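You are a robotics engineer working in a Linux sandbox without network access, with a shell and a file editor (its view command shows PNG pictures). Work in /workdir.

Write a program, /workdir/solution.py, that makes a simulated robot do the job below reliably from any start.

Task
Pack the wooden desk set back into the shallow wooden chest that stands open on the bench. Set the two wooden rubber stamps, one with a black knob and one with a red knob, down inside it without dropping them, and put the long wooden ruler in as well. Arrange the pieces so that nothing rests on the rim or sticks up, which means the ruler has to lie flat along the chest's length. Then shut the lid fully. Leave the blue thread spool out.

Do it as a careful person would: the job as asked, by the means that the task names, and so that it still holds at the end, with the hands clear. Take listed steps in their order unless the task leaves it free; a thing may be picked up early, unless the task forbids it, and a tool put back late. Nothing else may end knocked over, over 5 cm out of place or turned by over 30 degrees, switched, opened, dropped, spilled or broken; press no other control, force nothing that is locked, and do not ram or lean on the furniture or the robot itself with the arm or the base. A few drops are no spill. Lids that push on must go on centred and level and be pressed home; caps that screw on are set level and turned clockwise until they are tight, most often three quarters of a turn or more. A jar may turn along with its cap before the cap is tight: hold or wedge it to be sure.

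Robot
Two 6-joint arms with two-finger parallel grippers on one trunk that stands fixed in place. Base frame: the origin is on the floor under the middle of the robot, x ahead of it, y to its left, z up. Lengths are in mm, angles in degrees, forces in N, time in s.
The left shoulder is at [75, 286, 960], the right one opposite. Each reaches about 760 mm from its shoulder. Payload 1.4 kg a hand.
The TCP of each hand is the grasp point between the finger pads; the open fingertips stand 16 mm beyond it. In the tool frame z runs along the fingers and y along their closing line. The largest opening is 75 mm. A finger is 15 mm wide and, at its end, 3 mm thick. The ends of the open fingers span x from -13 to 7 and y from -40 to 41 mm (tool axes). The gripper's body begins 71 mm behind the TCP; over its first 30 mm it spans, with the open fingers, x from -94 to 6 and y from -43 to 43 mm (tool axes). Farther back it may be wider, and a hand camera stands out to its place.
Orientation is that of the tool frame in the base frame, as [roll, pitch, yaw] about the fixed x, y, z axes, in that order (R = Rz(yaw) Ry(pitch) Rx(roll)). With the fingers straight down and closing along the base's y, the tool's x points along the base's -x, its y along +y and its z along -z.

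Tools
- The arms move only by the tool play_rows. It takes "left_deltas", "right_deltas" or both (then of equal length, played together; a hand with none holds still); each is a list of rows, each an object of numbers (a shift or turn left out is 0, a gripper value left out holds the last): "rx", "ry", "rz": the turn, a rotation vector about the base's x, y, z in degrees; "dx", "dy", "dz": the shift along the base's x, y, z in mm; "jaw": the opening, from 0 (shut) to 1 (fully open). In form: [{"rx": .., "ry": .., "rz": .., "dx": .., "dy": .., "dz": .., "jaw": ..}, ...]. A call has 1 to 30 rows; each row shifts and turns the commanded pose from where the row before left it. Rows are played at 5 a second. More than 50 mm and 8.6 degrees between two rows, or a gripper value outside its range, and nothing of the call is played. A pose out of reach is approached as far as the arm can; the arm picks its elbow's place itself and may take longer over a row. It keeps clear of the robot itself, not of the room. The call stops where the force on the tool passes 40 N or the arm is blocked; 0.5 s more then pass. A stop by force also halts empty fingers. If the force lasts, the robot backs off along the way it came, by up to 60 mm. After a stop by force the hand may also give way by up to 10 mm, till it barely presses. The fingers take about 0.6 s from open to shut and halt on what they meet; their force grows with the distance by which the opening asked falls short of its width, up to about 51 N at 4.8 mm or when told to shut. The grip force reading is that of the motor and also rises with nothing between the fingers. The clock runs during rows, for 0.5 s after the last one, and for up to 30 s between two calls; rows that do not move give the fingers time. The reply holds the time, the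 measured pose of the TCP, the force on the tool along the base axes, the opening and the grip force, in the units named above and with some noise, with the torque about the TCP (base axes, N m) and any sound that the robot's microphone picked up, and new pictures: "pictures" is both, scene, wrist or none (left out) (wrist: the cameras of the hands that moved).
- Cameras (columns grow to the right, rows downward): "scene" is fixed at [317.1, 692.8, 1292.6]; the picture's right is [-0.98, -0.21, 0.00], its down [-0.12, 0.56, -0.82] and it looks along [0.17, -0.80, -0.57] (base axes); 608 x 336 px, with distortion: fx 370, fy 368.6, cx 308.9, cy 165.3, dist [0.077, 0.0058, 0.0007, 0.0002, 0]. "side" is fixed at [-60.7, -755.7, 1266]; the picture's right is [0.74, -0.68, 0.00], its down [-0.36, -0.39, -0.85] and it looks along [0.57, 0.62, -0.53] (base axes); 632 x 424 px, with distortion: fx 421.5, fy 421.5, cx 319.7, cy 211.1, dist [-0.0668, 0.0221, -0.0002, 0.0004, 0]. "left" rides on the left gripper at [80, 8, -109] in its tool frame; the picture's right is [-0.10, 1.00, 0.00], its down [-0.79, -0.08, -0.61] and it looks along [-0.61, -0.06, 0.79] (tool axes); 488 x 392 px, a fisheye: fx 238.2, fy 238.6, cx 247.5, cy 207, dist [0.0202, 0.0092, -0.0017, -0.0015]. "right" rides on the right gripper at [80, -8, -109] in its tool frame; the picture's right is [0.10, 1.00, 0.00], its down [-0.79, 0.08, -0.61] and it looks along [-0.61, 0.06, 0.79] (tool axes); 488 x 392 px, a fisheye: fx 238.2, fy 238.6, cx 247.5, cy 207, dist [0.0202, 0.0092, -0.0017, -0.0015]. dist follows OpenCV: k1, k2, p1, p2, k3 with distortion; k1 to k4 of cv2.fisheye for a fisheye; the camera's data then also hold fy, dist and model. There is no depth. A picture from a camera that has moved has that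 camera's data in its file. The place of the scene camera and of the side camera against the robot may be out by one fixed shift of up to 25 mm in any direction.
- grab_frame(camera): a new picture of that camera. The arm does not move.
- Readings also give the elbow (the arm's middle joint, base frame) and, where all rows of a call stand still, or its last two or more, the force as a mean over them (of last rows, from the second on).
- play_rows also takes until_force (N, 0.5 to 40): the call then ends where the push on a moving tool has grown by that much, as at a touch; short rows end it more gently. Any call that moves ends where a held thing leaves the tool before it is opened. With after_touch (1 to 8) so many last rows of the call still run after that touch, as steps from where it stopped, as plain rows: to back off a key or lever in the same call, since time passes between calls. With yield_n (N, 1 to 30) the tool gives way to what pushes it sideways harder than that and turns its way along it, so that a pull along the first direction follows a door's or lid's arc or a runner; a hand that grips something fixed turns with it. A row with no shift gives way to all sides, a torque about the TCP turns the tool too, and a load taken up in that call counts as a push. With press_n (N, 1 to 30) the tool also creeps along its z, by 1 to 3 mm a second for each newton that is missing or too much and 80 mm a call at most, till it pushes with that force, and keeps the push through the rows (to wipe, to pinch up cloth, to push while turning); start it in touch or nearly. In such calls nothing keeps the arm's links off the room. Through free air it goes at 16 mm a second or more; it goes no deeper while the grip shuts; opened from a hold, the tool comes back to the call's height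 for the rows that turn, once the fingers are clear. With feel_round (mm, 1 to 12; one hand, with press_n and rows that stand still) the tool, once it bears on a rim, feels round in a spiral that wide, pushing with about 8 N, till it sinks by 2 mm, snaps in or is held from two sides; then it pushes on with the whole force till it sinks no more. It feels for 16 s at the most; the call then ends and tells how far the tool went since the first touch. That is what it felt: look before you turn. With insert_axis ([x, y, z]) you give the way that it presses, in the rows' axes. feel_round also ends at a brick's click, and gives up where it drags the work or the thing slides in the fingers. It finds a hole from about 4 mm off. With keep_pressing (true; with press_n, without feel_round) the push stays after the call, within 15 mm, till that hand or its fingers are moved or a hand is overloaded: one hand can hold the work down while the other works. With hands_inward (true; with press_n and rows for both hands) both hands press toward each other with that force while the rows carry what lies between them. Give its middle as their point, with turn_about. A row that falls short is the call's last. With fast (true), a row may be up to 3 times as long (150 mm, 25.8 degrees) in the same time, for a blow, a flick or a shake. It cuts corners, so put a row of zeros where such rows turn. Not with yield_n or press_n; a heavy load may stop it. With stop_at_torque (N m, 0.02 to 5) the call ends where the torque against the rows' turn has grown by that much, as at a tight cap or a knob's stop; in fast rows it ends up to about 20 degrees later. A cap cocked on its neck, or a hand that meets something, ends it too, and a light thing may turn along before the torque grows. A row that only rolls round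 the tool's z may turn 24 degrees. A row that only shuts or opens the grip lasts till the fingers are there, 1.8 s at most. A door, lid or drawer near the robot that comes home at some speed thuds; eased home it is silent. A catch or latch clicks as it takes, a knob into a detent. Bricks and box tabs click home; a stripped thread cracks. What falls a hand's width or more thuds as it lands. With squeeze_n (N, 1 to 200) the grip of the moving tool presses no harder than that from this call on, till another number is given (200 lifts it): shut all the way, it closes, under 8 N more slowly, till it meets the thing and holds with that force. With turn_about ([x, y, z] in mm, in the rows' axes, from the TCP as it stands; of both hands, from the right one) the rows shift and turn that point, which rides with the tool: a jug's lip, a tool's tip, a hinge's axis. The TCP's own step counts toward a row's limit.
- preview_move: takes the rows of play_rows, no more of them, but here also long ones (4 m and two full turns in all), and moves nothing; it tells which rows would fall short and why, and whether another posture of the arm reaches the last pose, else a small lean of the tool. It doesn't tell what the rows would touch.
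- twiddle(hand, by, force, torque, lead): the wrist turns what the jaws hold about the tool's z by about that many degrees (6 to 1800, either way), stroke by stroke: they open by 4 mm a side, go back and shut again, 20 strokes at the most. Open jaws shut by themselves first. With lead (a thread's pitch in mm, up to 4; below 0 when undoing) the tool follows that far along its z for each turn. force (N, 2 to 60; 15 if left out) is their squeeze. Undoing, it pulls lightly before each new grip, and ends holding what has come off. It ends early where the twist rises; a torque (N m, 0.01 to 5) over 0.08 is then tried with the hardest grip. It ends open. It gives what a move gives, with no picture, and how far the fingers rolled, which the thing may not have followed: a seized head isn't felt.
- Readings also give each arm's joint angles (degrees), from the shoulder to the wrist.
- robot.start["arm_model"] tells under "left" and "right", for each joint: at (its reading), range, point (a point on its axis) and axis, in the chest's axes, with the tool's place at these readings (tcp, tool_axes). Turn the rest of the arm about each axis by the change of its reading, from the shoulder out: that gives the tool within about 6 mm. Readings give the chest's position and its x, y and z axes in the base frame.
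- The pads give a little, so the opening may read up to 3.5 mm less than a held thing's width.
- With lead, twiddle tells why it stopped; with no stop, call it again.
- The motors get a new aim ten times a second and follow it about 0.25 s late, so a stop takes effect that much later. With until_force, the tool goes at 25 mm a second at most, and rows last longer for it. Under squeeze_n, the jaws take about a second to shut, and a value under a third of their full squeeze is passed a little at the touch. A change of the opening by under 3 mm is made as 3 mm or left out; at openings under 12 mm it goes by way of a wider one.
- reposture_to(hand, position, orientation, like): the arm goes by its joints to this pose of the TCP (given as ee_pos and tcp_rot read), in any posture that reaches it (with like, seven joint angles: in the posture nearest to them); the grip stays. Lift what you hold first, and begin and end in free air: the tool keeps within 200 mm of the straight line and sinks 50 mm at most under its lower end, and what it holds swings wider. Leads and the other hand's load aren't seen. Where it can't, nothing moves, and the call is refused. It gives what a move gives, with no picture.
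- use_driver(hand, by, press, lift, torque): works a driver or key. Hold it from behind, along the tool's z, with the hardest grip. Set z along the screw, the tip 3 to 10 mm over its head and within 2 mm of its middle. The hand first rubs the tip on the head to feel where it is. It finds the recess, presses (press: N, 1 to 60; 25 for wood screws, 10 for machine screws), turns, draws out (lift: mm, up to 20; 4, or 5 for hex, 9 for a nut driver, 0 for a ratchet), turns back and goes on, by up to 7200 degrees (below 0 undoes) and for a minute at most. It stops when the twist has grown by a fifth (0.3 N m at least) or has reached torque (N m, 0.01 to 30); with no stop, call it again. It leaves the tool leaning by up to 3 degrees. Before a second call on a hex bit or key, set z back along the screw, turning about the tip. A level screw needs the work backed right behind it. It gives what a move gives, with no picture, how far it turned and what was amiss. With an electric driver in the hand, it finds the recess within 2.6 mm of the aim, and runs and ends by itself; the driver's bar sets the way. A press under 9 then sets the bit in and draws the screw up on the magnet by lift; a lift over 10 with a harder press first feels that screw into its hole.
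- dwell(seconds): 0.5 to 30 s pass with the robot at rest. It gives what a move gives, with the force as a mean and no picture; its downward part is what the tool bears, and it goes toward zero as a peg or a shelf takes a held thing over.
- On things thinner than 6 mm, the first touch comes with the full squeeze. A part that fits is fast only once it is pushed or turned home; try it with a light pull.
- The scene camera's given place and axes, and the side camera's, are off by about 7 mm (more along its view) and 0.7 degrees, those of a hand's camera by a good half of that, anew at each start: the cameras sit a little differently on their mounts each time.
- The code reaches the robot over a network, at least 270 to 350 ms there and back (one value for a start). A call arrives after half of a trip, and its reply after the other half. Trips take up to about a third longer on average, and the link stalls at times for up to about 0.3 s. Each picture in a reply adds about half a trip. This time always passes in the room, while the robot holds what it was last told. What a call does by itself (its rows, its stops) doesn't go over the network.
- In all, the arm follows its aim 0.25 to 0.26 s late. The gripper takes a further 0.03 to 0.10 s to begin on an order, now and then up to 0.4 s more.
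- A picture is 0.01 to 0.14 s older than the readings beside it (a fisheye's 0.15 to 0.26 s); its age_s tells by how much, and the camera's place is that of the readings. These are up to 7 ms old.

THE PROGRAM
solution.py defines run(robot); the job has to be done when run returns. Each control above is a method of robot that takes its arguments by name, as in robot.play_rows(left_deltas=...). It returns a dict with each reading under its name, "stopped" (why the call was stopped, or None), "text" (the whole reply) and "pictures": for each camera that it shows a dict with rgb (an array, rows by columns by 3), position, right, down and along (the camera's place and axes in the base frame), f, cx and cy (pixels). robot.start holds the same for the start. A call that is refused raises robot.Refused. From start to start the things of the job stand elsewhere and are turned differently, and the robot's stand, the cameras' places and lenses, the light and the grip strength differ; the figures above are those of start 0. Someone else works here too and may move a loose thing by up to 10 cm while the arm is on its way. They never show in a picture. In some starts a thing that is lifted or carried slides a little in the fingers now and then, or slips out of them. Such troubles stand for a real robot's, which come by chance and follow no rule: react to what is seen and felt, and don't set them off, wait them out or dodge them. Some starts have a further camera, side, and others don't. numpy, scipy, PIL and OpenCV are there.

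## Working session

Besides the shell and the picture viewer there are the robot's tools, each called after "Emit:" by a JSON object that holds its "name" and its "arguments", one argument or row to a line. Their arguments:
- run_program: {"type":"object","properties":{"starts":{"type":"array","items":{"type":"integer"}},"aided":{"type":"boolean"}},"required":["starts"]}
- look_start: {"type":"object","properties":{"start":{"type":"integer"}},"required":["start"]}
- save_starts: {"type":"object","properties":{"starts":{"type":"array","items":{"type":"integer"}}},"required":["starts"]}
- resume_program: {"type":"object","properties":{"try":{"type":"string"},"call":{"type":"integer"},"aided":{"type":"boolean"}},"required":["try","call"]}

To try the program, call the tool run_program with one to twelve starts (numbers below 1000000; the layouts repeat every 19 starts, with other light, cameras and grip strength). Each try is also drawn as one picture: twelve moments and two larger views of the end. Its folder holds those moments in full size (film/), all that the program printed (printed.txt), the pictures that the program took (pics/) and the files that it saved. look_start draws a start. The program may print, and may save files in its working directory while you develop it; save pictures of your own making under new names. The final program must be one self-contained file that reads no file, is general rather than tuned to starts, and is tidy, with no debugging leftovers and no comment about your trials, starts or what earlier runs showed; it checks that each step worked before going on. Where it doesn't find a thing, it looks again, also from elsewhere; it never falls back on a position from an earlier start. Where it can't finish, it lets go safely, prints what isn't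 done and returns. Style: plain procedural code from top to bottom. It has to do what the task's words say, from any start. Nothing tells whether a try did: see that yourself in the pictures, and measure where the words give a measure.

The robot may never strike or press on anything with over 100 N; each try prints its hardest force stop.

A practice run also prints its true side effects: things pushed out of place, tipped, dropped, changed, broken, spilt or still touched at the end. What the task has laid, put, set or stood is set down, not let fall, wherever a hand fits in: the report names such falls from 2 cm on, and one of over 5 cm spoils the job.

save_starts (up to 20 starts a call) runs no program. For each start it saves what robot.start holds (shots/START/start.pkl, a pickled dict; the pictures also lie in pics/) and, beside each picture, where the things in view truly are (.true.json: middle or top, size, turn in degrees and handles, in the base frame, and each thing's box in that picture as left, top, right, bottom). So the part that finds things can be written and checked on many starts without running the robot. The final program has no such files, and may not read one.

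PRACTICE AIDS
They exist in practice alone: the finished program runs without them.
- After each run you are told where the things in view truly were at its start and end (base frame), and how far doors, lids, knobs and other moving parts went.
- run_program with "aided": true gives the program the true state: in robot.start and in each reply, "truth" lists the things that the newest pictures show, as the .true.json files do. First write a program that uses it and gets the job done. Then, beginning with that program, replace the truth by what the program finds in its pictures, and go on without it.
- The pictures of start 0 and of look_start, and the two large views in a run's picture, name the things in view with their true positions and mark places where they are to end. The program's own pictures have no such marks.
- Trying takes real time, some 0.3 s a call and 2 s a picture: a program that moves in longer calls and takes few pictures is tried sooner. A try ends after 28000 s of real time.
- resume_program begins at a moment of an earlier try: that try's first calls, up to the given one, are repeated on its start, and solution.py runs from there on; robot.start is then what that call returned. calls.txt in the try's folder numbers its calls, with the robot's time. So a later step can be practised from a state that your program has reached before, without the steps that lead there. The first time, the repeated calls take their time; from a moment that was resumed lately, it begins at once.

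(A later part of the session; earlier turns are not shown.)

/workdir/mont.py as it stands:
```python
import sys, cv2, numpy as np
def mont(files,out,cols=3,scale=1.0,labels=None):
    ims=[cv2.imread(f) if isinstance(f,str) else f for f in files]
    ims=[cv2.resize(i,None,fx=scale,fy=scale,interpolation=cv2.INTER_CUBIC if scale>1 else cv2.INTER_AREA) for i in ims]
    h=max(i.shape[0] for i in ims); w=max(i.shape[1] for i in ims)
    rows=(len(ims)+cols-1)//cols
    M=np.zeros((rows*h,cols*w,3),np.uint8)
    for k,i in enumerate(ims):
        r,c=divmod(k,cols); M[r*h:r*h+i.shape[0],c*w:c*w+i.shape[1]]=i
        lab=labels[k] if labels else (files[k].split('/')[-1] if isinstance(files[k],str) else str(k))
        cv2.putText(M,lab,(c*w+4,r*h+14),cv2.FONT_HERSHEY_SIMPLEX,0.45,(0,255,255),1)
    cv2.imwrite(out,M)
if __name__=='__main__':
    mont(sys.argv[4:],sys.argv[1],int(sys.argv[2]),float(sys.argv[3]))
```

```bash
cd /workdir; ls -la; cat base.py; cat kin.py; cat vis.py
```

```text
total 100
drwxr-xr-x  7 agent agent 4096 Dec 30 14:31 .
drwxr-xr-x 22 root  root  4096 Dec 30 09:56 ..
-rw-r--r--  1 agent agent 2177 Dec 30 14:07 base.py
-rw-r--r--  1 agent agent  647 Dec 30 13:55 dump.py
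-rw-r--r--  1 agent agent 1040 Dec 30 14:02 e1.py
-rw-r--r--  1 agent agent 1404 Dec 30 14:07 e2.py
-rw-r--r--  1 agent agent 1138 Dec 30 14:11 e3.py
-rw-r--r--  1 agent agent 1177 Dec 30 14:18 e4.py
-rw-r--r--  1 agent agent  757 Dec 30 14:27 e5.py
-rw-r--r--  1 agent agent 1027 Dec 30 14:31 e6.py
-rw-r--r--  1 agent agent 1132 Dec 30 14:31 fitg.py
-rw-r--r--  1 agent agent 1210 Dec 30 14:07 kin.py
-rw-r--r--  1 agent agent  820 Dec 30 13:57 mont.py
drwxr-xr-x  2 agent agent 4096 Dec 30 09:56 pics
drwxr-xr-x 13 agent agent 4096 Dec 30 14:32 runs
-rw-r--r--  1 agent agent 1647 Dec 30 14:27 search.py
drwxr-xr-x 21 agent agent 4096 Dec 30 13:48 shots
-rwxr-xr-x  1 agent agent  113 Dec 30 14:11 show.sh
-rw-r--r--  1 agent agent 4116 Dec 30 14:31 solution.py
drwxr-xr-x  3 agent agent 4096 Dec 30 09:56 start0
-rw-r--r--  1 agent agent 6723 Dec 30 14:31 trk.py
drwxr-xr-x  2 agent agent 4096 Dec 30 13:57 v
-rw-r--r--  1 agent agent 1879 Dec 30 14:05 vis.py
import pickle
import numpy as np
import cv2
from scipy.spatial.transform import Rotation as Rot

def rv(v): return Rot.from_rotvec(np.radians(v)).as_matrix()
def rvec(R): return np.degrees(Rot.from_matrix(R).as_rotvec())
DOWN=np.diag([-1.,1,-1])
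def ori(yaw=0,lean=0,side=0):
    "lean: tip toward the body side (outward at yaw 0); side: tip toward tool +y"
    return rv([0,0,yaw])@rv([0,-lean,0])@rv([side,0,0])@DOWN
def pose(r,h):
    return np.array(r[h+'_ee_pos'],float),Rot.from_euler('xyz',r[h+'_tcp_rot'],degrees=True).as_matrix()
LOG=[]
class Dev:
    def __init__(s,robot):
        s.robot=robot; s.last=robot.start; LOG.append(('start',{},robot.start))
        s.cmd={h:pose(robot.start,h) for h in('left','right')}
    def call(s,name,**k):
        r=getattr(s.robot,name)(**k); LOG.append((name,dict(k,cmd=dict(s.cmd)),r))
        if 'left_ee_pos' in r or 'right_ee_pos' in r: s.last={**s.last,**r}
        return r
    def move(s,h,p=None,R=None,jaw=None,step=25,turn=6,still=0,**k):
        p0,R0=s.cmd[h]
        p=p0 if p is None else np.array(p,float); R=R0 if R is None else R
        w=rvec(R@R0.T); d=p-p0
        n=max(1,int(np.ceil(max(np.linalg.norm(d)/step,np.linalg.norm(w)/turn))))
        row=dict(zip(('dx','dy','dz','rx','ry','rz'),map(float,np.r_[d,w]/n)))
        if jaw is not None: row['jaw']=jaw
        rows=[row]*n+[{'dx':0.}]*still
        s.cmd[h]=(p,R)
        while rows:
            kk=dict(k)
            if len(rows)>30: kk.pop('pictures',None)
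            r=s.call('play_rows',**{h+'_deltas':rows[:30]},**kk); rows=rows[30:]
            if r['stopped']: print('STOP',r['stopped']); s.cmd[h]=pose(r,h); break
        pm,Rm=pose(r,h)
        print(h,'t',r['t'],'cmd',p.round(1),'err',(pm-p).round(1),rvec(Rm@R.T).round(1),'F',r[h+'_ft_force'],'T',r[h+'_wrist_torque'],'gap',r[h+'_finger_gap'],r[h+'_grasp_force'],'q',r[h+'_joint angles'])
        return r
    def save(s):
        pickle.dump(LOG,open('log.pkl','wb'))
def tr(r):
    for t in r.get('truth',[]):
        if t['name'] in('rubber stamp','ruler'): print('     ',t['name'],t['centre'],t['yaw'],t['tilt'],t['foot_top_z'])
        if 'now' in t: print('      lid',t['now'])
import numpy as np
from base import *
def ik(h,p,R):
    "returns joint angles (6) and the stretch (shoulder to joint 4, max 516.3)"
    s=1 if h=='right' else -1
    B=np.array([60,-300*s,960.])
    W=p+R@np.array([-43.9,0,-166.5])-B
    psi=np.arctan2(W[1],W[0]); e=np.array([np.cos(psi),np.sin(psi),0]); n=np.array([-e[1],e[0],0])
    z=R[:,2]; el=np.arctan2(z[2],z@e)
    d=np.array([np.cos(el),np.sin(el)])
    J=np.array([W@e-20,W[2]])-74*d; D=np.linalg.norm(J)
    a,b=264.0,252.3
    c=np.clip((a*a+b*b-D*D)/(2*a*b),-1,1); inner=np.degrees(np.arccos(c))
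    up=np.degrees(np.arctan2(J[1],J[0])+np.arccos(np.clip((a*a+D*D-b*b)/(2*a*D),-1,1)))
    fore=up-(180-inner)
    q2=90-up; q3=193.7-inner; q4=fore-np.degrees(el)-13.7
    q5=90-s*np.degrees(np.arcsin(z@n))
    ax5=-(e*-np.sin(el)+np.array([0,0,1])*np.cos(el))
    q6=np.degrees(np.arctan2(np.cross(ax5,R[:,0])@z,ax5@R[:,0]))*s
    return np.array([s*np.degrees(psi),q2,q3,q4,q5,q6]),D
if __name__=='__main__':
    import pickle
    L=pickle.load(open('runs/002_start0/log.pkl','rb'))
    for n,k,r in L[:22:3]:
        for h in('right','left'):
            q,D=ik(h,*pose(r,h)); print(h,(q-np.delete(r[h+'_joint angles'],2)).round(1),D.round())
import numpy as np, cv2, pickle
from base import *
from mont import mont
def cam(pic):
    R=np.array([pic['right'],pic['down'],pic['along']],float).T
    u,_,vt=np.linalg.svd(R)
    return np.array(pic['position'],float),u@vt
def proj(pic,P,c=None):
    t,R=c or cam(pic)
    X=(np.asarray(P,float)-t)@R
    k=pic['dist']
    if pic['model']=='fisheye':
        r=np.hypot(X[...,0],X[...,1])+1e-9; th=np.arctan2(r,X[...,2]); t2=th*th
        s=th*(1+t2*(k[0]+t2*(k[1]+t2*(k[2]+t2*k[3]))))/r
        return np.stack([pic['cx']+pic['f']*s*X[...,0],pic['cy']+pic['fy']*s*X[...,1]],-1)
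    x,y=X[...,0]/X[...,2],X[...,1]/X[...,2]; r2=x*x+y*y; g=1+r2*(k[0]+r2*(k[1]+r2*k[4]))
    return np.stack([pic['cx']+pic['f']*(x*g+2*k[2]*x*y+k[3]*(r2+2*x*x)),pic['cy']+pic['fy']*(y*g+k[2]*(r2+2*y*y)+2*k[3]*x*y)],-1)
def boxedges(c,size,R=np.eye(3)):
    E=[]
    h=np.array(size)/2
    for a in range(3):
        for s1 in(-1,1):
            for s2 in(-1,1):
                p=np.zeros(3); p[(a+1)%3]=s1; p[(a+2)%3]=s2; q=p.copy(); p[a]=-1;q[a]=1
                E.append((np.array(c)+R@(p*h),np.array(c)+R@(q*h)))
    return E
def draw(img,pic,E,c=None,col=(0,255,0),sc=1,dots=False):
    for a,b in E:
        uv=(proj(pic,np.linspace(a,b,30),c)+0.5)*sc-0.5
        if np.abs(uv).max()>1e4: continue
        if dots:
            for u in uv: cv2.circle(img,tuple((u*16).astype(int)),8,col,-1,cv2.LINE_AA,4)
        else: cv2.polylines(img,[(uv*16).astype(np.int32)],False,col,1,cv2.LINE_AA,4)
def bgr(pic,sc=1):
    i=np.ascontiguousarray(pic['rgb'][...,::-1])
    return cv2.resize(i,None,fx=sc,fy=sc,interpolation=cv2.INTER_CUBIC) if sc!=1 else i
def world(cx,cy):
    return boxedges((cx,cy,499),(270,470,88))+boxedges((cx,cy-425,456.5),(34,312,3))+boxedges((cx-100,cy-325,492.5),(30,64,75))+boxedges((cx-100,cy-445,492.5),(30,64,75))+boxedges((cx+153,cy,681),(274,470,20),rv([0,92,0]))
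```

```bash
cd /workdir; cat trk.py; cat fitg.py; cat mont.py; cat show.sh; cat search.py; ls runs
```

```text
from vis import *
from scipy.ndimage import map_coordinates
G=dict(X=135,Y=235,H=88,t=15,F=13,a0=2,a1=272,b0=0,b1=21,LY=235,px=137,pz=89)
def boxes(G,ang=92):
    X,Y,H,t,F=[G[k] for k in 'XYHtF']; I=np.eye(3)
    B=[((s*(X-t/2),0,H/2),(t/2,Y,H/2),I) for s in(-1,1)]+[((0,s*(Y-t/2),H/2),(X,t/2,H/2),I) for s in(-1,1)]+[((0,0,F/2),(X,Y,F/2),I)]
    R=rv([0,ang,0]); c=np.array([G['px'],0,G['pz']])+R@[-(G['a0']+G['a1'])/2,0,(G['b0']+G['b1'])/2]
    return B+[(c,((G['a1']-G['a0'])/2,G['LY'],(G['b1']-G['b0'])/2),R)]
def hit(o,P,B):
    "first hit parameter along o->P, and box index"
    best=np.full(len(P),np.inf); idx=np.full(len(P),-1)
    for i,(c,h,R) in enumerate(B):
        oo=(o-np.array(c))@R; d=(P-o)@R; d=np.where(np.abs(d)<1e-9,1e-9,d)
        t1=(-np.array(h)-oo)/d; t2=(np.array(h)-oo)/d
        tn=np.minimum(t1,t2).max(1); tf=np.maximum(t1,t2).min(1)
        m=(tn<=tf)&(tn>0)&(tn<best); best[m]=tn[m]; idx[m]=i
    return best,idx
def edges(G,ang=92,n=None):
    X,Y,H,t,F=[G[k] for k in 'XYHtF']
    E=boxedges((0,0,H/2),(2*X,2*Y,H))
    E+=[e for e in boxedges((0,0,(H+F)/2),(2*X-2*t,2*Y-2*t,H-F)) if abs(e[0][2]-e[1][2])<1]
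    c,h,R=boxes(G,ang)[-1]; E+=boxedges(c,2*np.array(h),R)
    P=[];T=[];I=[]
    for i,(a,b) in enumerate(E):
        k=int(round(np.linalg.norm(b-a)/50))*6
        if n is not None: k=n[i]
        for s in (np.arange(k)+1)/(k+1): P.append(a+s*(b-a)); T.append((b-a)/np.linalg.norm(b-a)); I.append(i)
    return np.array(P),np.array(T),np.array(I)
def handmask(pic,hand,gap):
    c=(np.array([80,-8. if hand=='right' else 8.,-109]),None)
    s=1 if hand=='right' else -1
    R=np.array([[0.1*s,1,0],[-0.79,0.08*s,-0.61],[-0.61,0.06*s,0.79]]).T; u,_,vt=np.linalg.svd(R); c=(c[0],u@vt)
    M=np.zeros(pic['rgb'].shape[:2],np.uint8)
    for s in(-1,1):
        g=gap/2
        pts=[(x,s*y,z) for z,xs,th in((16,(-4,6),2),(-15,(-20,6),11),(-45,(-50,6),23),(-62,(-80,6),27),(-72,(-80,6),27)) for x in xs for y in(g,g+th)]
        cv2.fillConvexPoly(M,cv2.convexHull(proj(pic,pts,c).astype(np.int32)),1)
    pts=[(x,y,z) for x in(-90,8) for y in(-42,42) for z in(-64,-130)]
    cv2.fillConvexPoly(M,cv2.convexHull(proj(pic,pts,c).astype(np.int32)),1)
    yy,xx=np.mgrid[:M.shape[0],:M.shape[1]]
    M=cv2.dilate(M,np.ones((15,15),np.uint8))
    M[np.hypot(xx-pic['cx'],yy-pic['cy'])>255]=1
    return M
def unproj(pic,uv):
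    x=(uv[...,0]-pic['cx'])/pic['f']; y=(uv[...,1]-pic['cy'])/pic['fy']; r=np.hypot(x,y)+1e-12; k=pic['dist']; th=r.copy()
    for _ in range(6):
        t2=th*th; th=r/(1+t2*(k[0]+t2*(k[1]+t2*(k[2]+t2*k[3]))))
    return np.stack([np.sin(th)*x/r,np.sin(th)*y/r,np.cos(th)],-1)
def label(pic,c,uv,B):
    "0 outside, 1 wood, 2 velvet, 3 lid"
    P=c[0]+unproj(pic,uv)@c[1].T
    t,i=hit(c[0],P,B)
    return np.select([i<0,i==4,i==5],[0,2,3],1)
def feats(pic):
    g=pic['rgb'].astype(np.float32)
    return g
def samples(pic,c,G,M,ang=92):
    P,T,I=edges(G,ang); B=boxes(G,ang)
    t,_=hit(c[0],P,B); dist=np.linalg.norm(P-c[0],axis=1)
    uv=proj(pic,P,c); tu=proj(pic,P+T,c)-uv; L=np.linalg.norm(tu,axis=1); tu/=L[:,None]; n=tu[:,::-1]*[1,-1]
    ok=((1-t)*dist<1.5)&(uv>4).all(1)&(uv<np.array(M.shape[::-1])-5).all(1)
    k=np.where(ok)[0]; k=k[M[uv[k,1].astype(int),uv[k,0].astype(int)]==0]
    la=label(pic,c,uv[k]-1.0*n[k],B); lb=label(pic,c,uv[k]+1.0*n[k],B)
    sil=(la==0)!=(lb==0); vel=((la==2)!=(lb==2))&~sil
    sg=np.where(sil,np.where(lb==0,1,-1),np.where(lb==2,1,-1))
    m=(sil|vel)&~((P[k,0]>G['X']-1)&(np.abs(P[k,2]-92)<9))
    k=k[m]
    return k,P[k],uv[k],n[k]*sg[m,None],np.where(sil,0,1)[m],I[k]
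def measure(pic,uv,n,kind,reach):
    img=pic['rgb'].astype(np.float32)
    s=np.arange(-reach-3,reach+3.01,0.5); tt=n[:,::-1]*[1,-1]
    prof=0
    for w in(-2,-1,0,1,2):
        Q=(uv[:,None]+s[None,:,None]*n[:,None]+w*tt[:,None]).astype(np.float32)
        prof=prof+cv2.remap(img,Q[...,0],Q[...,1],cv2.INTER_LINEAR,borderMode=cv2.BORDER_REPLICATE)/5
    l=np.log(prof+6)
    f=np.where(kind[:,None]==0,l[...,1]-l[...,0],l[...,2]-l[...,1])
    step=(f[:,9:]+f[:,8:-1]+f[:,7:-2]-f[:,2:-7]-f[:,1:-8]-f[:,:-9])/3
    step=(step[:,1:]+step[:,:-1])/2; ss=s[5:-5]
    sc=step*np.exp(-0.5*(ss/(reach*1.0))**2)
    j=np.clip(sc.argmax(1),1,len(ss)-2); r=np.arange(len(j))
    a,b,c=step[r,j-1],step[r,j],step[r,j+1]
    off=ss[j]+0.5*np.clip(0.5*(a-c)/np.minimum(a-2*b+c,-1e-6),-1,1)
    # refine on the linear colour step
    lin=prof
    g=np.linalg.norm(lin[:,8:-2]+lin[:,7:-3]-lin[:,3:-7]-lin[:,2:-8],axis=2)
    g2=g*(np.abs(ss[None]-off[:,None])<=1.5)
    j=np.clip(g2.argmax(1),1,len(ss)-2); a,b2,c=g[r,j-1],g[r,j],g[r,j+1]
    peak=(b2>=a)&(b2>=c)
    off2=np.where(peak,ss[j]+0.5*np.clip(0.5*(a-c)/np.minimum(a-2*b2+c,-1e-6),-1,1),off)
    return off2,b
def shift(c,x):
    return c[0]+x[:3],rv(x[3:])@c[1]
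def track(pic,c0,G,M,sig=(12,12,12,3,3,3),reaches=(16,10,6,4,3,3),ang=92):
    x=np.zeros(6); Pi=np.diag(1/np.array(sig,float)**2)
    for reach in reaches:
        c=shift(c0,x)
        k,P,uv,n,kind,I=samples(pic,c,G,M,ang)
        if len(k)<10: return c,x,None
        off,st=measure(pic,uv,n,kind,reach)
        tgt=uv+off[:,None]*n; w0=(st>0.06)*np.where(kind==0,1,0.5)
        for it in range(6):
            f=lambda x:((proj(pic,P,shift(c0,x))-tgt)*n).sum(1)
            r=f(x); J=np.stack([(f(x+0.01*e)-r)/0.01 for e in np.eye(6)],1)
            s=max(0.6,reach/(2+it)); w=w0/(1+(r/s)**2)**2/(1.5*s)**2/3
            Hh=J.T@(J*w[:,None]); x=x-np.linalg.solve(Hh+Pi,J.T@(w*r)+Pi@x)
    r=f(x)
    return shift(c0,x),x,dict(k=k,P=P,tgt=tgt,n=n,r=r,w=w,I=I,H=Hh,good=((np.abs(r)<1)&(w0>0)).mean(),kind=kind)
def views(run,org):
    L=pickle.load(open(f'runs/{run}/log.pkl','rb')); last={}; V=[]
    for nm,k,r in L:
        last={**last,**r}
        for h in('left','right'):
            if h in r['pictures']:
                p=r['pictures'][h]; t,R=cam(p)
                V.append(dict(pic=p,h=h,c0=(t-org,R),r=last,M=handmask(p,h,last[h+'_finger_gap'])))
    return V
def show(v,sc=1):
    i=bgr(v['pic'],sc); m=v['m']
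    cs,_=cv2.findContours(v['M'],cv2.RETR_LIST,cv2.CHAIN_APPROX_NONE); cv2.drawContours(i,[c*sc for c in cs],-1,(255,255,0),1)
    if m:
        for u,r,w in zip(m['tgt'],m['r'],m['w']):
            cv2.circle(i,tuple((((u+.5)*sc-.5)*16).astype(int)),16,(0,255,0) if abs(r)<1 and w>0 else (0,0,255),-1,cv2.LINE_AA,4)
    return i
if __name__=='__main__':
    V=views('002_start0',np.array([540,85,455.]))
    for v in V:
        v['c'],x,v['m']=track(v['pic'],v['c0'],G,v['M'])
        m=v['m']; print(v['h'],x.round(1),m and (len(m['r']),m['good'].round(2),np.sqrt(np.diag(np.linalg.inv(m['H']+1e-6*np.eye(6)))).round(2)))
    mont([show(V[k]) for k in (0,1,3,5,7,8,10,11,14,19,20,21)],'v/a.png',3)
from trk import *
import sys
V=views('002_start0',np.array([540,85,455.]))+views('006_start0',np.array([540,85,455.]))[2:6]+views('003_start0',np.array([540,85,455.]))[2:10]
names=['t','F','H','a1','b0','b1','LY','X']
for it in range(5):
    A=np.eye(len(names))*0.01; b=np.zeros(len(names)); good=[]
    n=np.bincount(edges(G)[2])
    for v in V:
        v['c'],x,m=track(v['pic'],v['c0'],G,v['M']); v['m']=m
        if not m or len(m['r'])<120: continue
        good.append(m['good'])
        f=lambda c,g:((proj(v['pic'],edges(g,92,n)[0][m['k']],c)-m['tgt'])*m['n']).sum(1)
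        r=f(v['c'],G)
        Jx=np.stack([(f(shift(v['c'],0.01*e),G)-r)/0.01 for e in np.eye(6)],1)
        Jg=np.stack([(f(v['c'],{**G,k:G[k]+0.01})-r)/0.01 for k in names],1)
        w=1/(1+(r/1.2)**2)**2*(m['w']>0)
        Hx=Jx.T@(Jx*w[:,None])+np.diag([.01]*3+[.1]*3); K=np.linalg.solve(Hx,Jx.T*w)
        Jg2=Jg-Jx@K@Jg; r2=r-Jx@K@r
        A+=Jg2.T@(Jg2*w[:,None]); b+=Jg2.T@(w*r2)
    d=-np.linalg.solve(A,b)
    for k,e in zip(names,d): G[k]=round(float(G[k]+e),2)
    print(np.mean(good).round(3),G,np.sqrt(np.diag(np.linalg.inv(A))).round(2))
import sys, cv2, numpy as np
def mont(files,out,cols=3,scale=1.0,labels=None):
    ims=[cv2.imread(f) if isinstance(f,str) else f for f in files]
    ims=[cv2.resize(i,None,fx=scale,fy=scale,interpolation=cv2.INTER_CUBIC if scale>1 else cv2.INTER_AREA) for i in ims]
    h=max(i.shape[0] for i in ims); w=max(i.shape[1] for i in ims)
    rows=(len(ims)+cols-1)//cols
    M=np.zeros((rows*h,cols*w,3),np.uint8)
    for k,i in enumerate(ims):
        r,c=divmod(k,cols); M[r*h:r*h+i.shape[0],c*w:c*w+i.shape[1]]=i
        lab=labels[k] if labels else (files[k].split('/')[-1] if isinstance(files[k],str) else str(k))
        cv2.putText(M,lab,(c*w+4,r*h+14),cv2.FONT_HERSHEY_SIMPLEX,0.45,(0,255,255),1)
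    cv2.imwrite(out,M)
if __name__=='__main__':
    mont(sys.argv[4:],sys.argv[1],int(sys.argv[2]),float(sys.argv[3]))
#!/bin/bash
cat runs/$1*/printed.txt | grep -v -E "${2:-^      lid|rubber}" | sed -e 's/ q \[.*//' | cut -c1-220
from kin import *
import itertools
def handpts(g):
    P=[]
    for t in np.linspace(0,1,9):
        z=16-t*82
        for x in np.linspace(-13-t*55,7,3):
            for s in(-1,1): P.append((x,s*(g/2+3+t*22),z))
    for x in np.linspace(-94,6,5):
        for y in np.linspace(-45,45,4):
            for z in (-71,-86,-101): P.append((x,y,z))
    for dx,dy,dz in itertools.product((-16,0,16),repeat=3): P.append((88+dx,-8+dy,-118+dz))
    return np.array(P,float)
def clear(P,cx,cy):
    Q=P-[cx,cy,455]; d=1e9
    for c,h in (((-127.5,0,44),(7.5,235,44)),((127.5,0,44),(7.5,235,44)),((0,-227.5,44),(135,7.5,44)),((0,227.5,44),(135,7.5,44)),((153,0,226),(15,235,137))):
        e=np.abs(Q-c)-h; d=min(d,(np.linalg.norm(np.maximum(e,0),axis=1)+np.minimum(e.max(1),0)).min())
    return d
H=handpts(46)
for cx,cy in ((540,185),(540,85),(490,85),(440,85)):
  for base in (90,-90):
   for off in (50,80,110):
    best=[]
    for dev in (0,-10,-20):
      b=None
      for lean in range(-20,35,5):
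        for side in range(0,35,5):
          R=rv([0,0,dev])@rv([0,-side,0])@ori(base,lean)
          u=rv([0,0,dev])@[0,1,0]
          y=cy-220+12+(156-off)*u[1]+17*abs(u[0])
          for x in range(cx-95,cx+20,5):
            tip=np.array([x,y,468+4+20*np.sin(np.radians(side))]); p=tip-16*R[:,2]
            if x-(156-off)*u[0]-17<cx-112: continue
            q,D=ik('right',p,R)
            if abs(q[5])>114: continue
            if b is not None and D+side*0.7>=b[0]: break
            if clear(p+H@R.T,cx,cy)>=10:
                b=(D+side*0.7,int(D),lean,side,x-cx,int(q[5])); break
      best.append(b and b[1:])
    print(cx,cy,base,off,best)
002_start0
003_start0
004_start0
005_start0
006_start0
007_start1
007_start12
007_start2
007_start5
007_start7
007_start9
```

```bash
cd /workdir; sed -i 's/np.bincount(edges(G)\[2\])/np.bincount(edges(G)[2],minlength=40)/' fitg.py; time python3 fitg.py; cat e6.py; python3 mont.py v/a.png 2 1.3 start0/pics/000_scene.png start0/pics/000_side.png start0/pics/000_left.png start0/pics/000_right.png
```

```text
0.734 {'X': 135.06, 'Y': 235, 'H': 85.24, 't': 14.92, 'F': 13.77, 'a0': 2, 'a1': 272.62, 'b0': 1.75, 'b1': 12.49, 'LY': 235.72, 'px': 137, 'pz': 89} [0.14 0.46 0.49 0.65 0.45 1.58 0.25 0.18]
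0.826 {'X': 135.2, 'Y': 235, 'H': 84.57, 't': 14.85, 'F': 14.02, 'a0': 2, 'a1': 273.46, 'b0': 2.43, 'b1': 7.78, 'LY': 235.92, 'px': 137, 'pz': 89} [0.12 0.43 0.46 0.61 0.39 1.22 0.21 0.15]
0.843 {'X': 135.28, 'Y': 235, 'H': 84.36, 't': 14.68, 'F': 14.02, 'a0': 2, 'a1': 273.94, 'b0': 2.72, 'b1': 3.93, 'LY': 236.19, 'px': 137, 'pz': 89} [0.12 0.43 0.46 0.57 0.37 0.8  0.19 0.14]
0.845 {'X': 135.31, 'Y': 235, 'H': 84.4, 't': 14.56, 'F': 14.23, 'a0': 2, 'a1': 274.33, 'b0': 2.86, 'b1': 3.21, 'LY': 236.32, 'px': 137, 'pz': 89} [0.13 0.43 0.46 0.57 0.37 0.57 0.18 0.14]
0.835 {'X': 135.37, 'Y': 235, 'H': 84.29, 't': 14.56, 'F': 14.34, 'a0': 2, 'a1': 274.84, 'b0': 2.75, 'b1': 2.77, 'LY': 236.27, 'px': 137, 'pz': 89} [0.12 0.44 0.46 0.56 0.36 0.36 0.18 0.14]
def run(robot):
    d=Dev(robot)
    try:
        c=[t for t in robot.start['truth'] if 'top' in t][0]['top']; cx,cy=c[:2]
        d.move('left',(250,330,1000),ori(0))
        P=[((cx-100,cy-170,800),20,10,0),((cx-130,cy-300,700),50,10,0),((cx-100,cy-330,620),90,15,0),((cx-60,cy-200,660),90,25,-20),((cx-60,cy-150,640),30,25,0),((cx-110,cy-300,720),0,20,0),((cx-100,cy-400,640),0,25,0),((cx-50,cy-330,560),90,25,0),((cx-80,cy-250,720),90,0,0),((cx-100,cy-170,800),20,10,0),((280,-300,900),0,0,0)]
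        for p,y,l,s in P:
            R=ori(y,l,s) if y!=90 else rv([0,s,0])@ori(y,l)
            if ik('right',np.array(p),R)[1]<505: r=d.move('right',p,R,jaw=0.6,pictures='wrist',still=2)
        P=[((cx-100,cy+50,800),0,10,0),((cx-60,cy+50,660),-20,25,0),((cx-40,cy+120,700),-90,10,0),((cx-60,cy+80,800),-90,0,30),((cx-100,cy+50,800),0,10,0)]
        for p,y,l,s in P:
            R=ori(y,l,s)
            if ik('left',np.array(p),R)[1]<505: r=d.move('left',p,R,jaw=0.6,pictures='wrist',still=2)
    finally:
        d.save()
real	0m20.706s
user	0m21.987s
sys	0m0.092s
```

View /workdir/v/a.png

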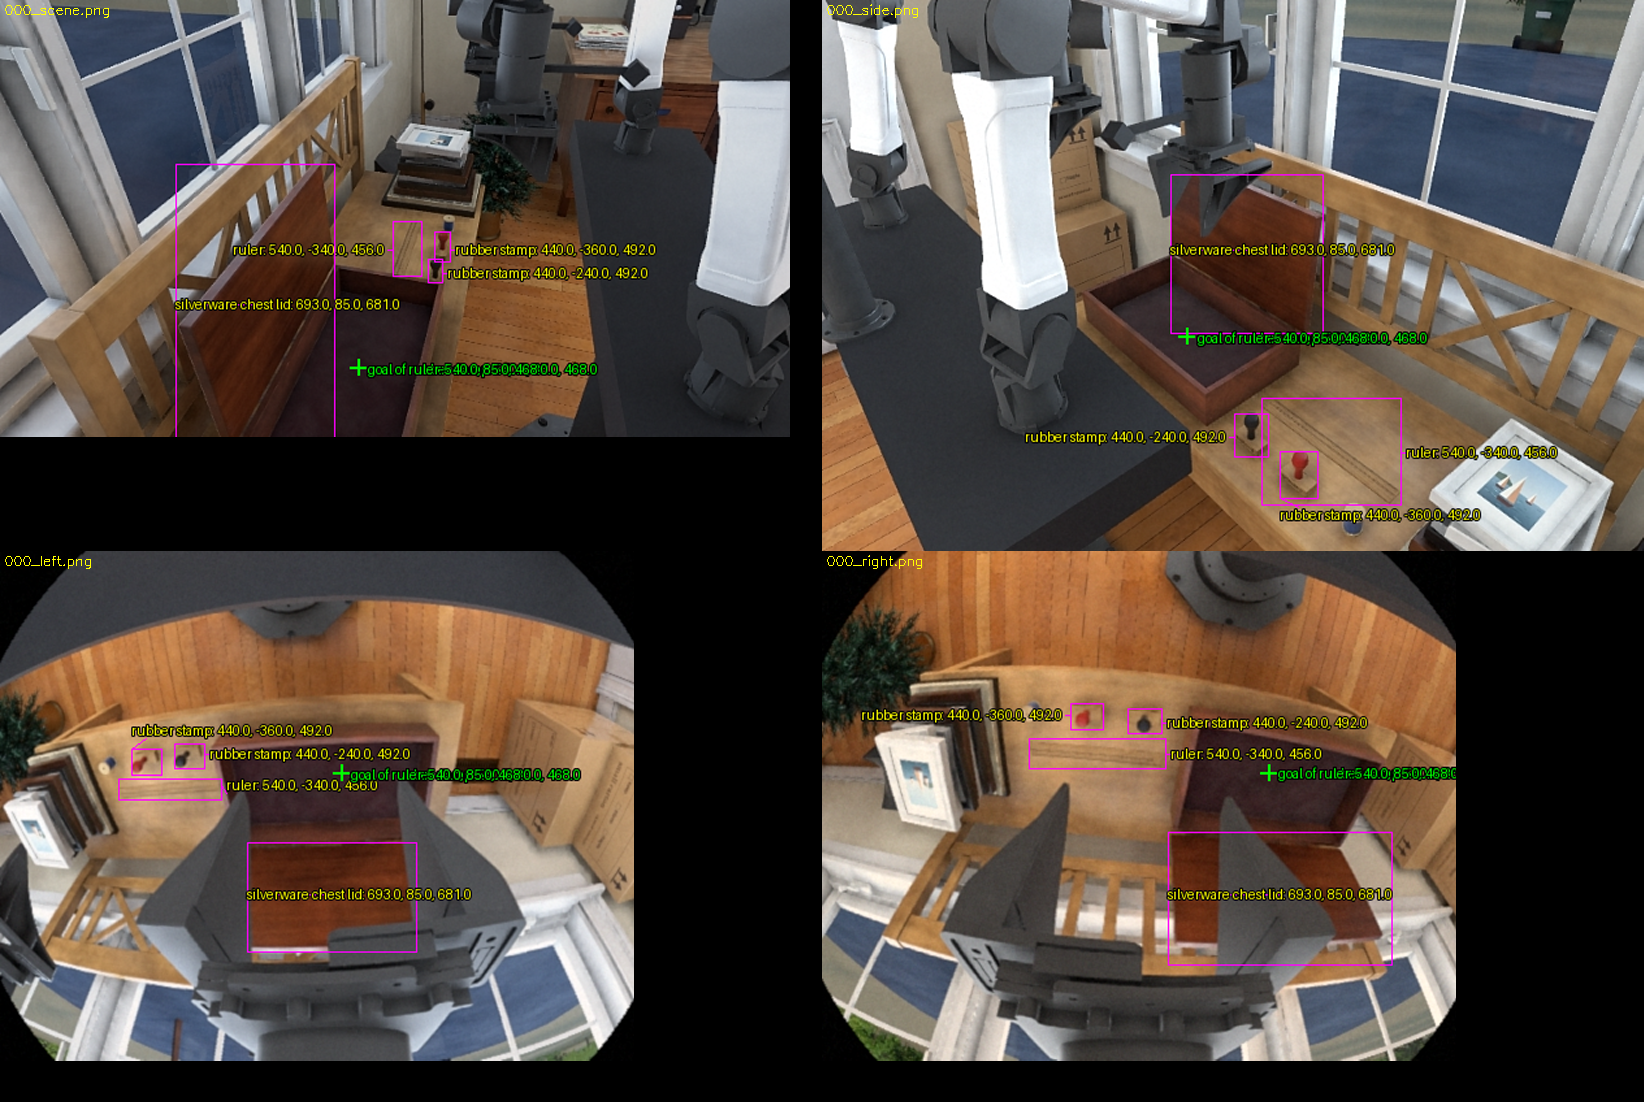

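```bash
cd /workdir; python3 - <<'E'
import pickle,json
L=pickle.load(open('runs/007_start1/log.pkl','rb'))
r=L[0][2]
for t in r['truth']: print(t)
print(r.keys())
print({k:v for k,v in r['pictures']['right'].items() if k!='rgb'})
print(json.dumps(r['arm_model']['right']))
for n,k,r in L: print(n,list(r['pictures']),r['t'],r['right_joint angles'],r['left_joint angles'] if 'left_joint angles' in r else '')
E
```

```text
{'name': 'rubber stamp', 'centre': [440.0, -140.0, 492.0], 'size': [64.0, 30.0, 75.0], 'yaw': -90.0, 'tilt': 0, 'foot_top_z': [455.0, 530.0]}
{'name': 'silverware chest', 'top': [540.0, 185.0, 468.0], 'size': [420.0, 220.0], 'yaw': -90.0}
{'name': 'rubber stamp', 'centre': [440.0, -260.0, 492.0], 'size': [64.0, 30.0, 75.0], 'yaw': -90.0, 'tilt': 0, 'foot_top_z': [455.0, 530.0]}
{'name': 'ruler', 'centre': [540.0, -240.0, 456.0], 'size': [312.0, 34.0, 3.0], 'yaw': -90.0, 'tilt': 0, 'foot_top_z': [455.0, 458.0]}
{'name': 'silverware chest lid', 'centre': [693.0, 185.0, 681.0], 'handles': [[698.0, 185.0, 817.0]], 'moves': 'turns', 'axis': [0.0, 1.0, 0.0], 'pivot': [677.0, 185.0, 544.0], 'now': 92.0, 'shut_open': [0.0, 92.0]}
dict_keys(['stopped', 'text', 't', 'left_ee_pos', 'left_tcp_rot', 'left_ft_force', 'left_wrist_torque', 'left_finger_gap', 'left_grasp_force', 'left_joint angles', 'left_elbow', 'right_ee_pos', 'right_tcp_rot', 'right_ft_force', 'right_wrist_torque', 'right_finger_gap', 'right_grasp_force', 'right_joint angles', 'right_elbow', 'chest position', 'chest axes', 'truth', 'pictures', 'arm_model'])
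{'position': array([ 220.2, -149.9, 1088.4]), 'right': array([-0.1002,  0.9949,  0.012 ]), 'down': array([0.7819, 0.0713, 0.6194]), 'along': array([ 0.6154,  0.0714, -0.785 ]), 'f': 238.2, 'cx': 247.5, 'cy': 207.0, 'fy': 238.6, 'dist': array([ 0.0202,  0.0092, -0.0017, -0.0015]), 'model': 'fisheye', 'age_s': 0.261}
{"at": [28.71, 11.21, 0.0, 92.47, 75.64, 89.49, 28.56], "range": [[-148.0, 173.0], [-88.0, 118.0], [0.0, 0.0], [2.0, 175.0], [-88.0, 88.0], [2.0, 178.0], [-118.0, 118.0]], "point": [[60.0, -300.0, -40.9], [77.5, -290.4, 0.0], [77.5, -290.4, 0.0], [122.6, -265.7, 259.0], [343.8, -144.5, 259.3], [379.2, -125.2, 185.8], [344.8, -143.7, 150.0]], "axis": [[0.0, 0.0, 1.0], [-0.4804, 0.8771, 0.0], [0.0, 0.0, 0.0], [-0.4804, 0.8771, 0.0], [-0.4804, 0.8771, 0.0], [-0.877, -0.4804, -0.0118], [0.0061, 0.0136, -0.9999]], "slides": [false, false, false, false, false, false, false], "tcp": [301.6, -142.0, 18.8], "tool_axes": [[-1.0, -0.0027, -0.0061], [-0.0028, 0.9999, 0.0135], [0.0061, 0.0136, -0.9999]]}
start ['scene', 'right', 'left', 'side'] 0.0 [28.7, 11.2, 0.0, 92.5, 75.6, 89.5, 28.6] [29.5, 12.8, 0.0, 90.6, 76.2, 89.5, 29.4]
play_rows [] 2.5 [28.7, 11.2, 0.0, 92.5, 75.6, 89.5, 28.6] [-7.1, -7.3, 0.0, 106.9, 80.2, 90.3, -7.1]
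play_rows ['right'] 6.2 [38.7, 58.7, 0.0, 55.7, 55.3, 92.8, 18.9] [-7.1, -7.3, 0.0, 106.9, 80.2, 90.3, -7.1]
play_rows ['right'] 8.9 [28.7, 51.5, 0.0, 99.6, 20.4, 86.7, -21.0] [-7.1, -7.3, 0.0, 106.9, 80.2, 90.3, -7.1]
play_rows ['right'] 11.7 [22.3, 64.1, 0.0, 94.3, 15.4, 76.6, -66.9] [-7.1, -7.3, 0.0, 106.9, 80.2, 90.3, -7.1]
play_rows ['right'] 14.3 [34.8, 62.6, 0.0, 94.7, -6.2, 79.8, -57.0] [-7.1, -7.3, 0.0, 107.0, 80.2, 90.3, -7.1]
play_rows ['right'] 17.9 [38.7, 74.1, 0.0, 66.4, 14.0, 93.4, 7.6] [-7.1, -7.3, 0.0, 107.0, 80.3, 90.3, -7.1]
play_rows ['right'] 20.9 [27.7, 45.5, 0.0, 106.3, 10.5, 98.6, 25.6] [-7.2, -7.3, 0.0, 107.0, 80.3, 90.3, -7.1]
play_rows ['right'] 23.5 [13.7, 54.4, 0.0, 116.8, -16.3, 96.1, 12.6] [-7.2, -7.3, 0.0, 107.0, 80.3, 90.3, -7.1]
play_rows ['right'] 27.8 [15.7, 80.5, 0.0, 74.2, 17.5, 66.3, -72.3] [-7.2, -7.3, 0.0, 107.0, 80.3, 90.3, -7.1]
play_rows ['right'] 30.8 [34.5, 66.0, 0.0, 64.2, 50.5, 89.3, -55.8] [-7.2, -7.3, 0.0, 107.0, 80.3, 90.3, -7.1]
play_rows ['right'] 34.6 [38.8, 60.0, 0.0, 56.1, 55.1, 93.0, 18.4] [-7.2, -7.3, 0.0, 107.0, 80.3, 90.3, -7.1]
play_rows ['right'] 39.0 [0.4, 1.5, 0.0, 121.5, 57.1, 90.4, 0.5] [-7.2, -7.3, 0.0, 107.0, 80.3, 90.3, -7.1]
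play_rows ['left'] 42.8 [0.4, 1.5, 0.0, 121.5, 57.1, 90.4, 0.5] [9.1, 34.6, 0.0, 100.2, 35.4, 91.3, 9.0]
play_rows ['left'] 45.4 [0.4, 1.5, 0.0, 121.5, 57.1, 90.4, 0.5] [8.2, 53.9, 0.0, 108.2, -7.2, 85.4, -10.4]
play_rows ['left'] 49.1 [0.3, 1.4, 0.0, 121.6, 57.1, 90.4, 0.5] [1.6, 56.7, 0.0, 85.1, 37.2, 80.0, -88.3]
play_rows ['left'] 51.7 [0.3, 1.4, 0.0, 121.6, 57.1, 90.4, 0.5] [13.1, 28.1, 0.0, 123.7, -0.3, 96.1, -78.8]
play_rows ['left'] 56.3 [0.3, 1.4, 0.0, 121.6, 57.1, 90.4, 0.5] [9.6, 34.9, 0.0, 99.9, 34.8, 92.0, 9.0]
```

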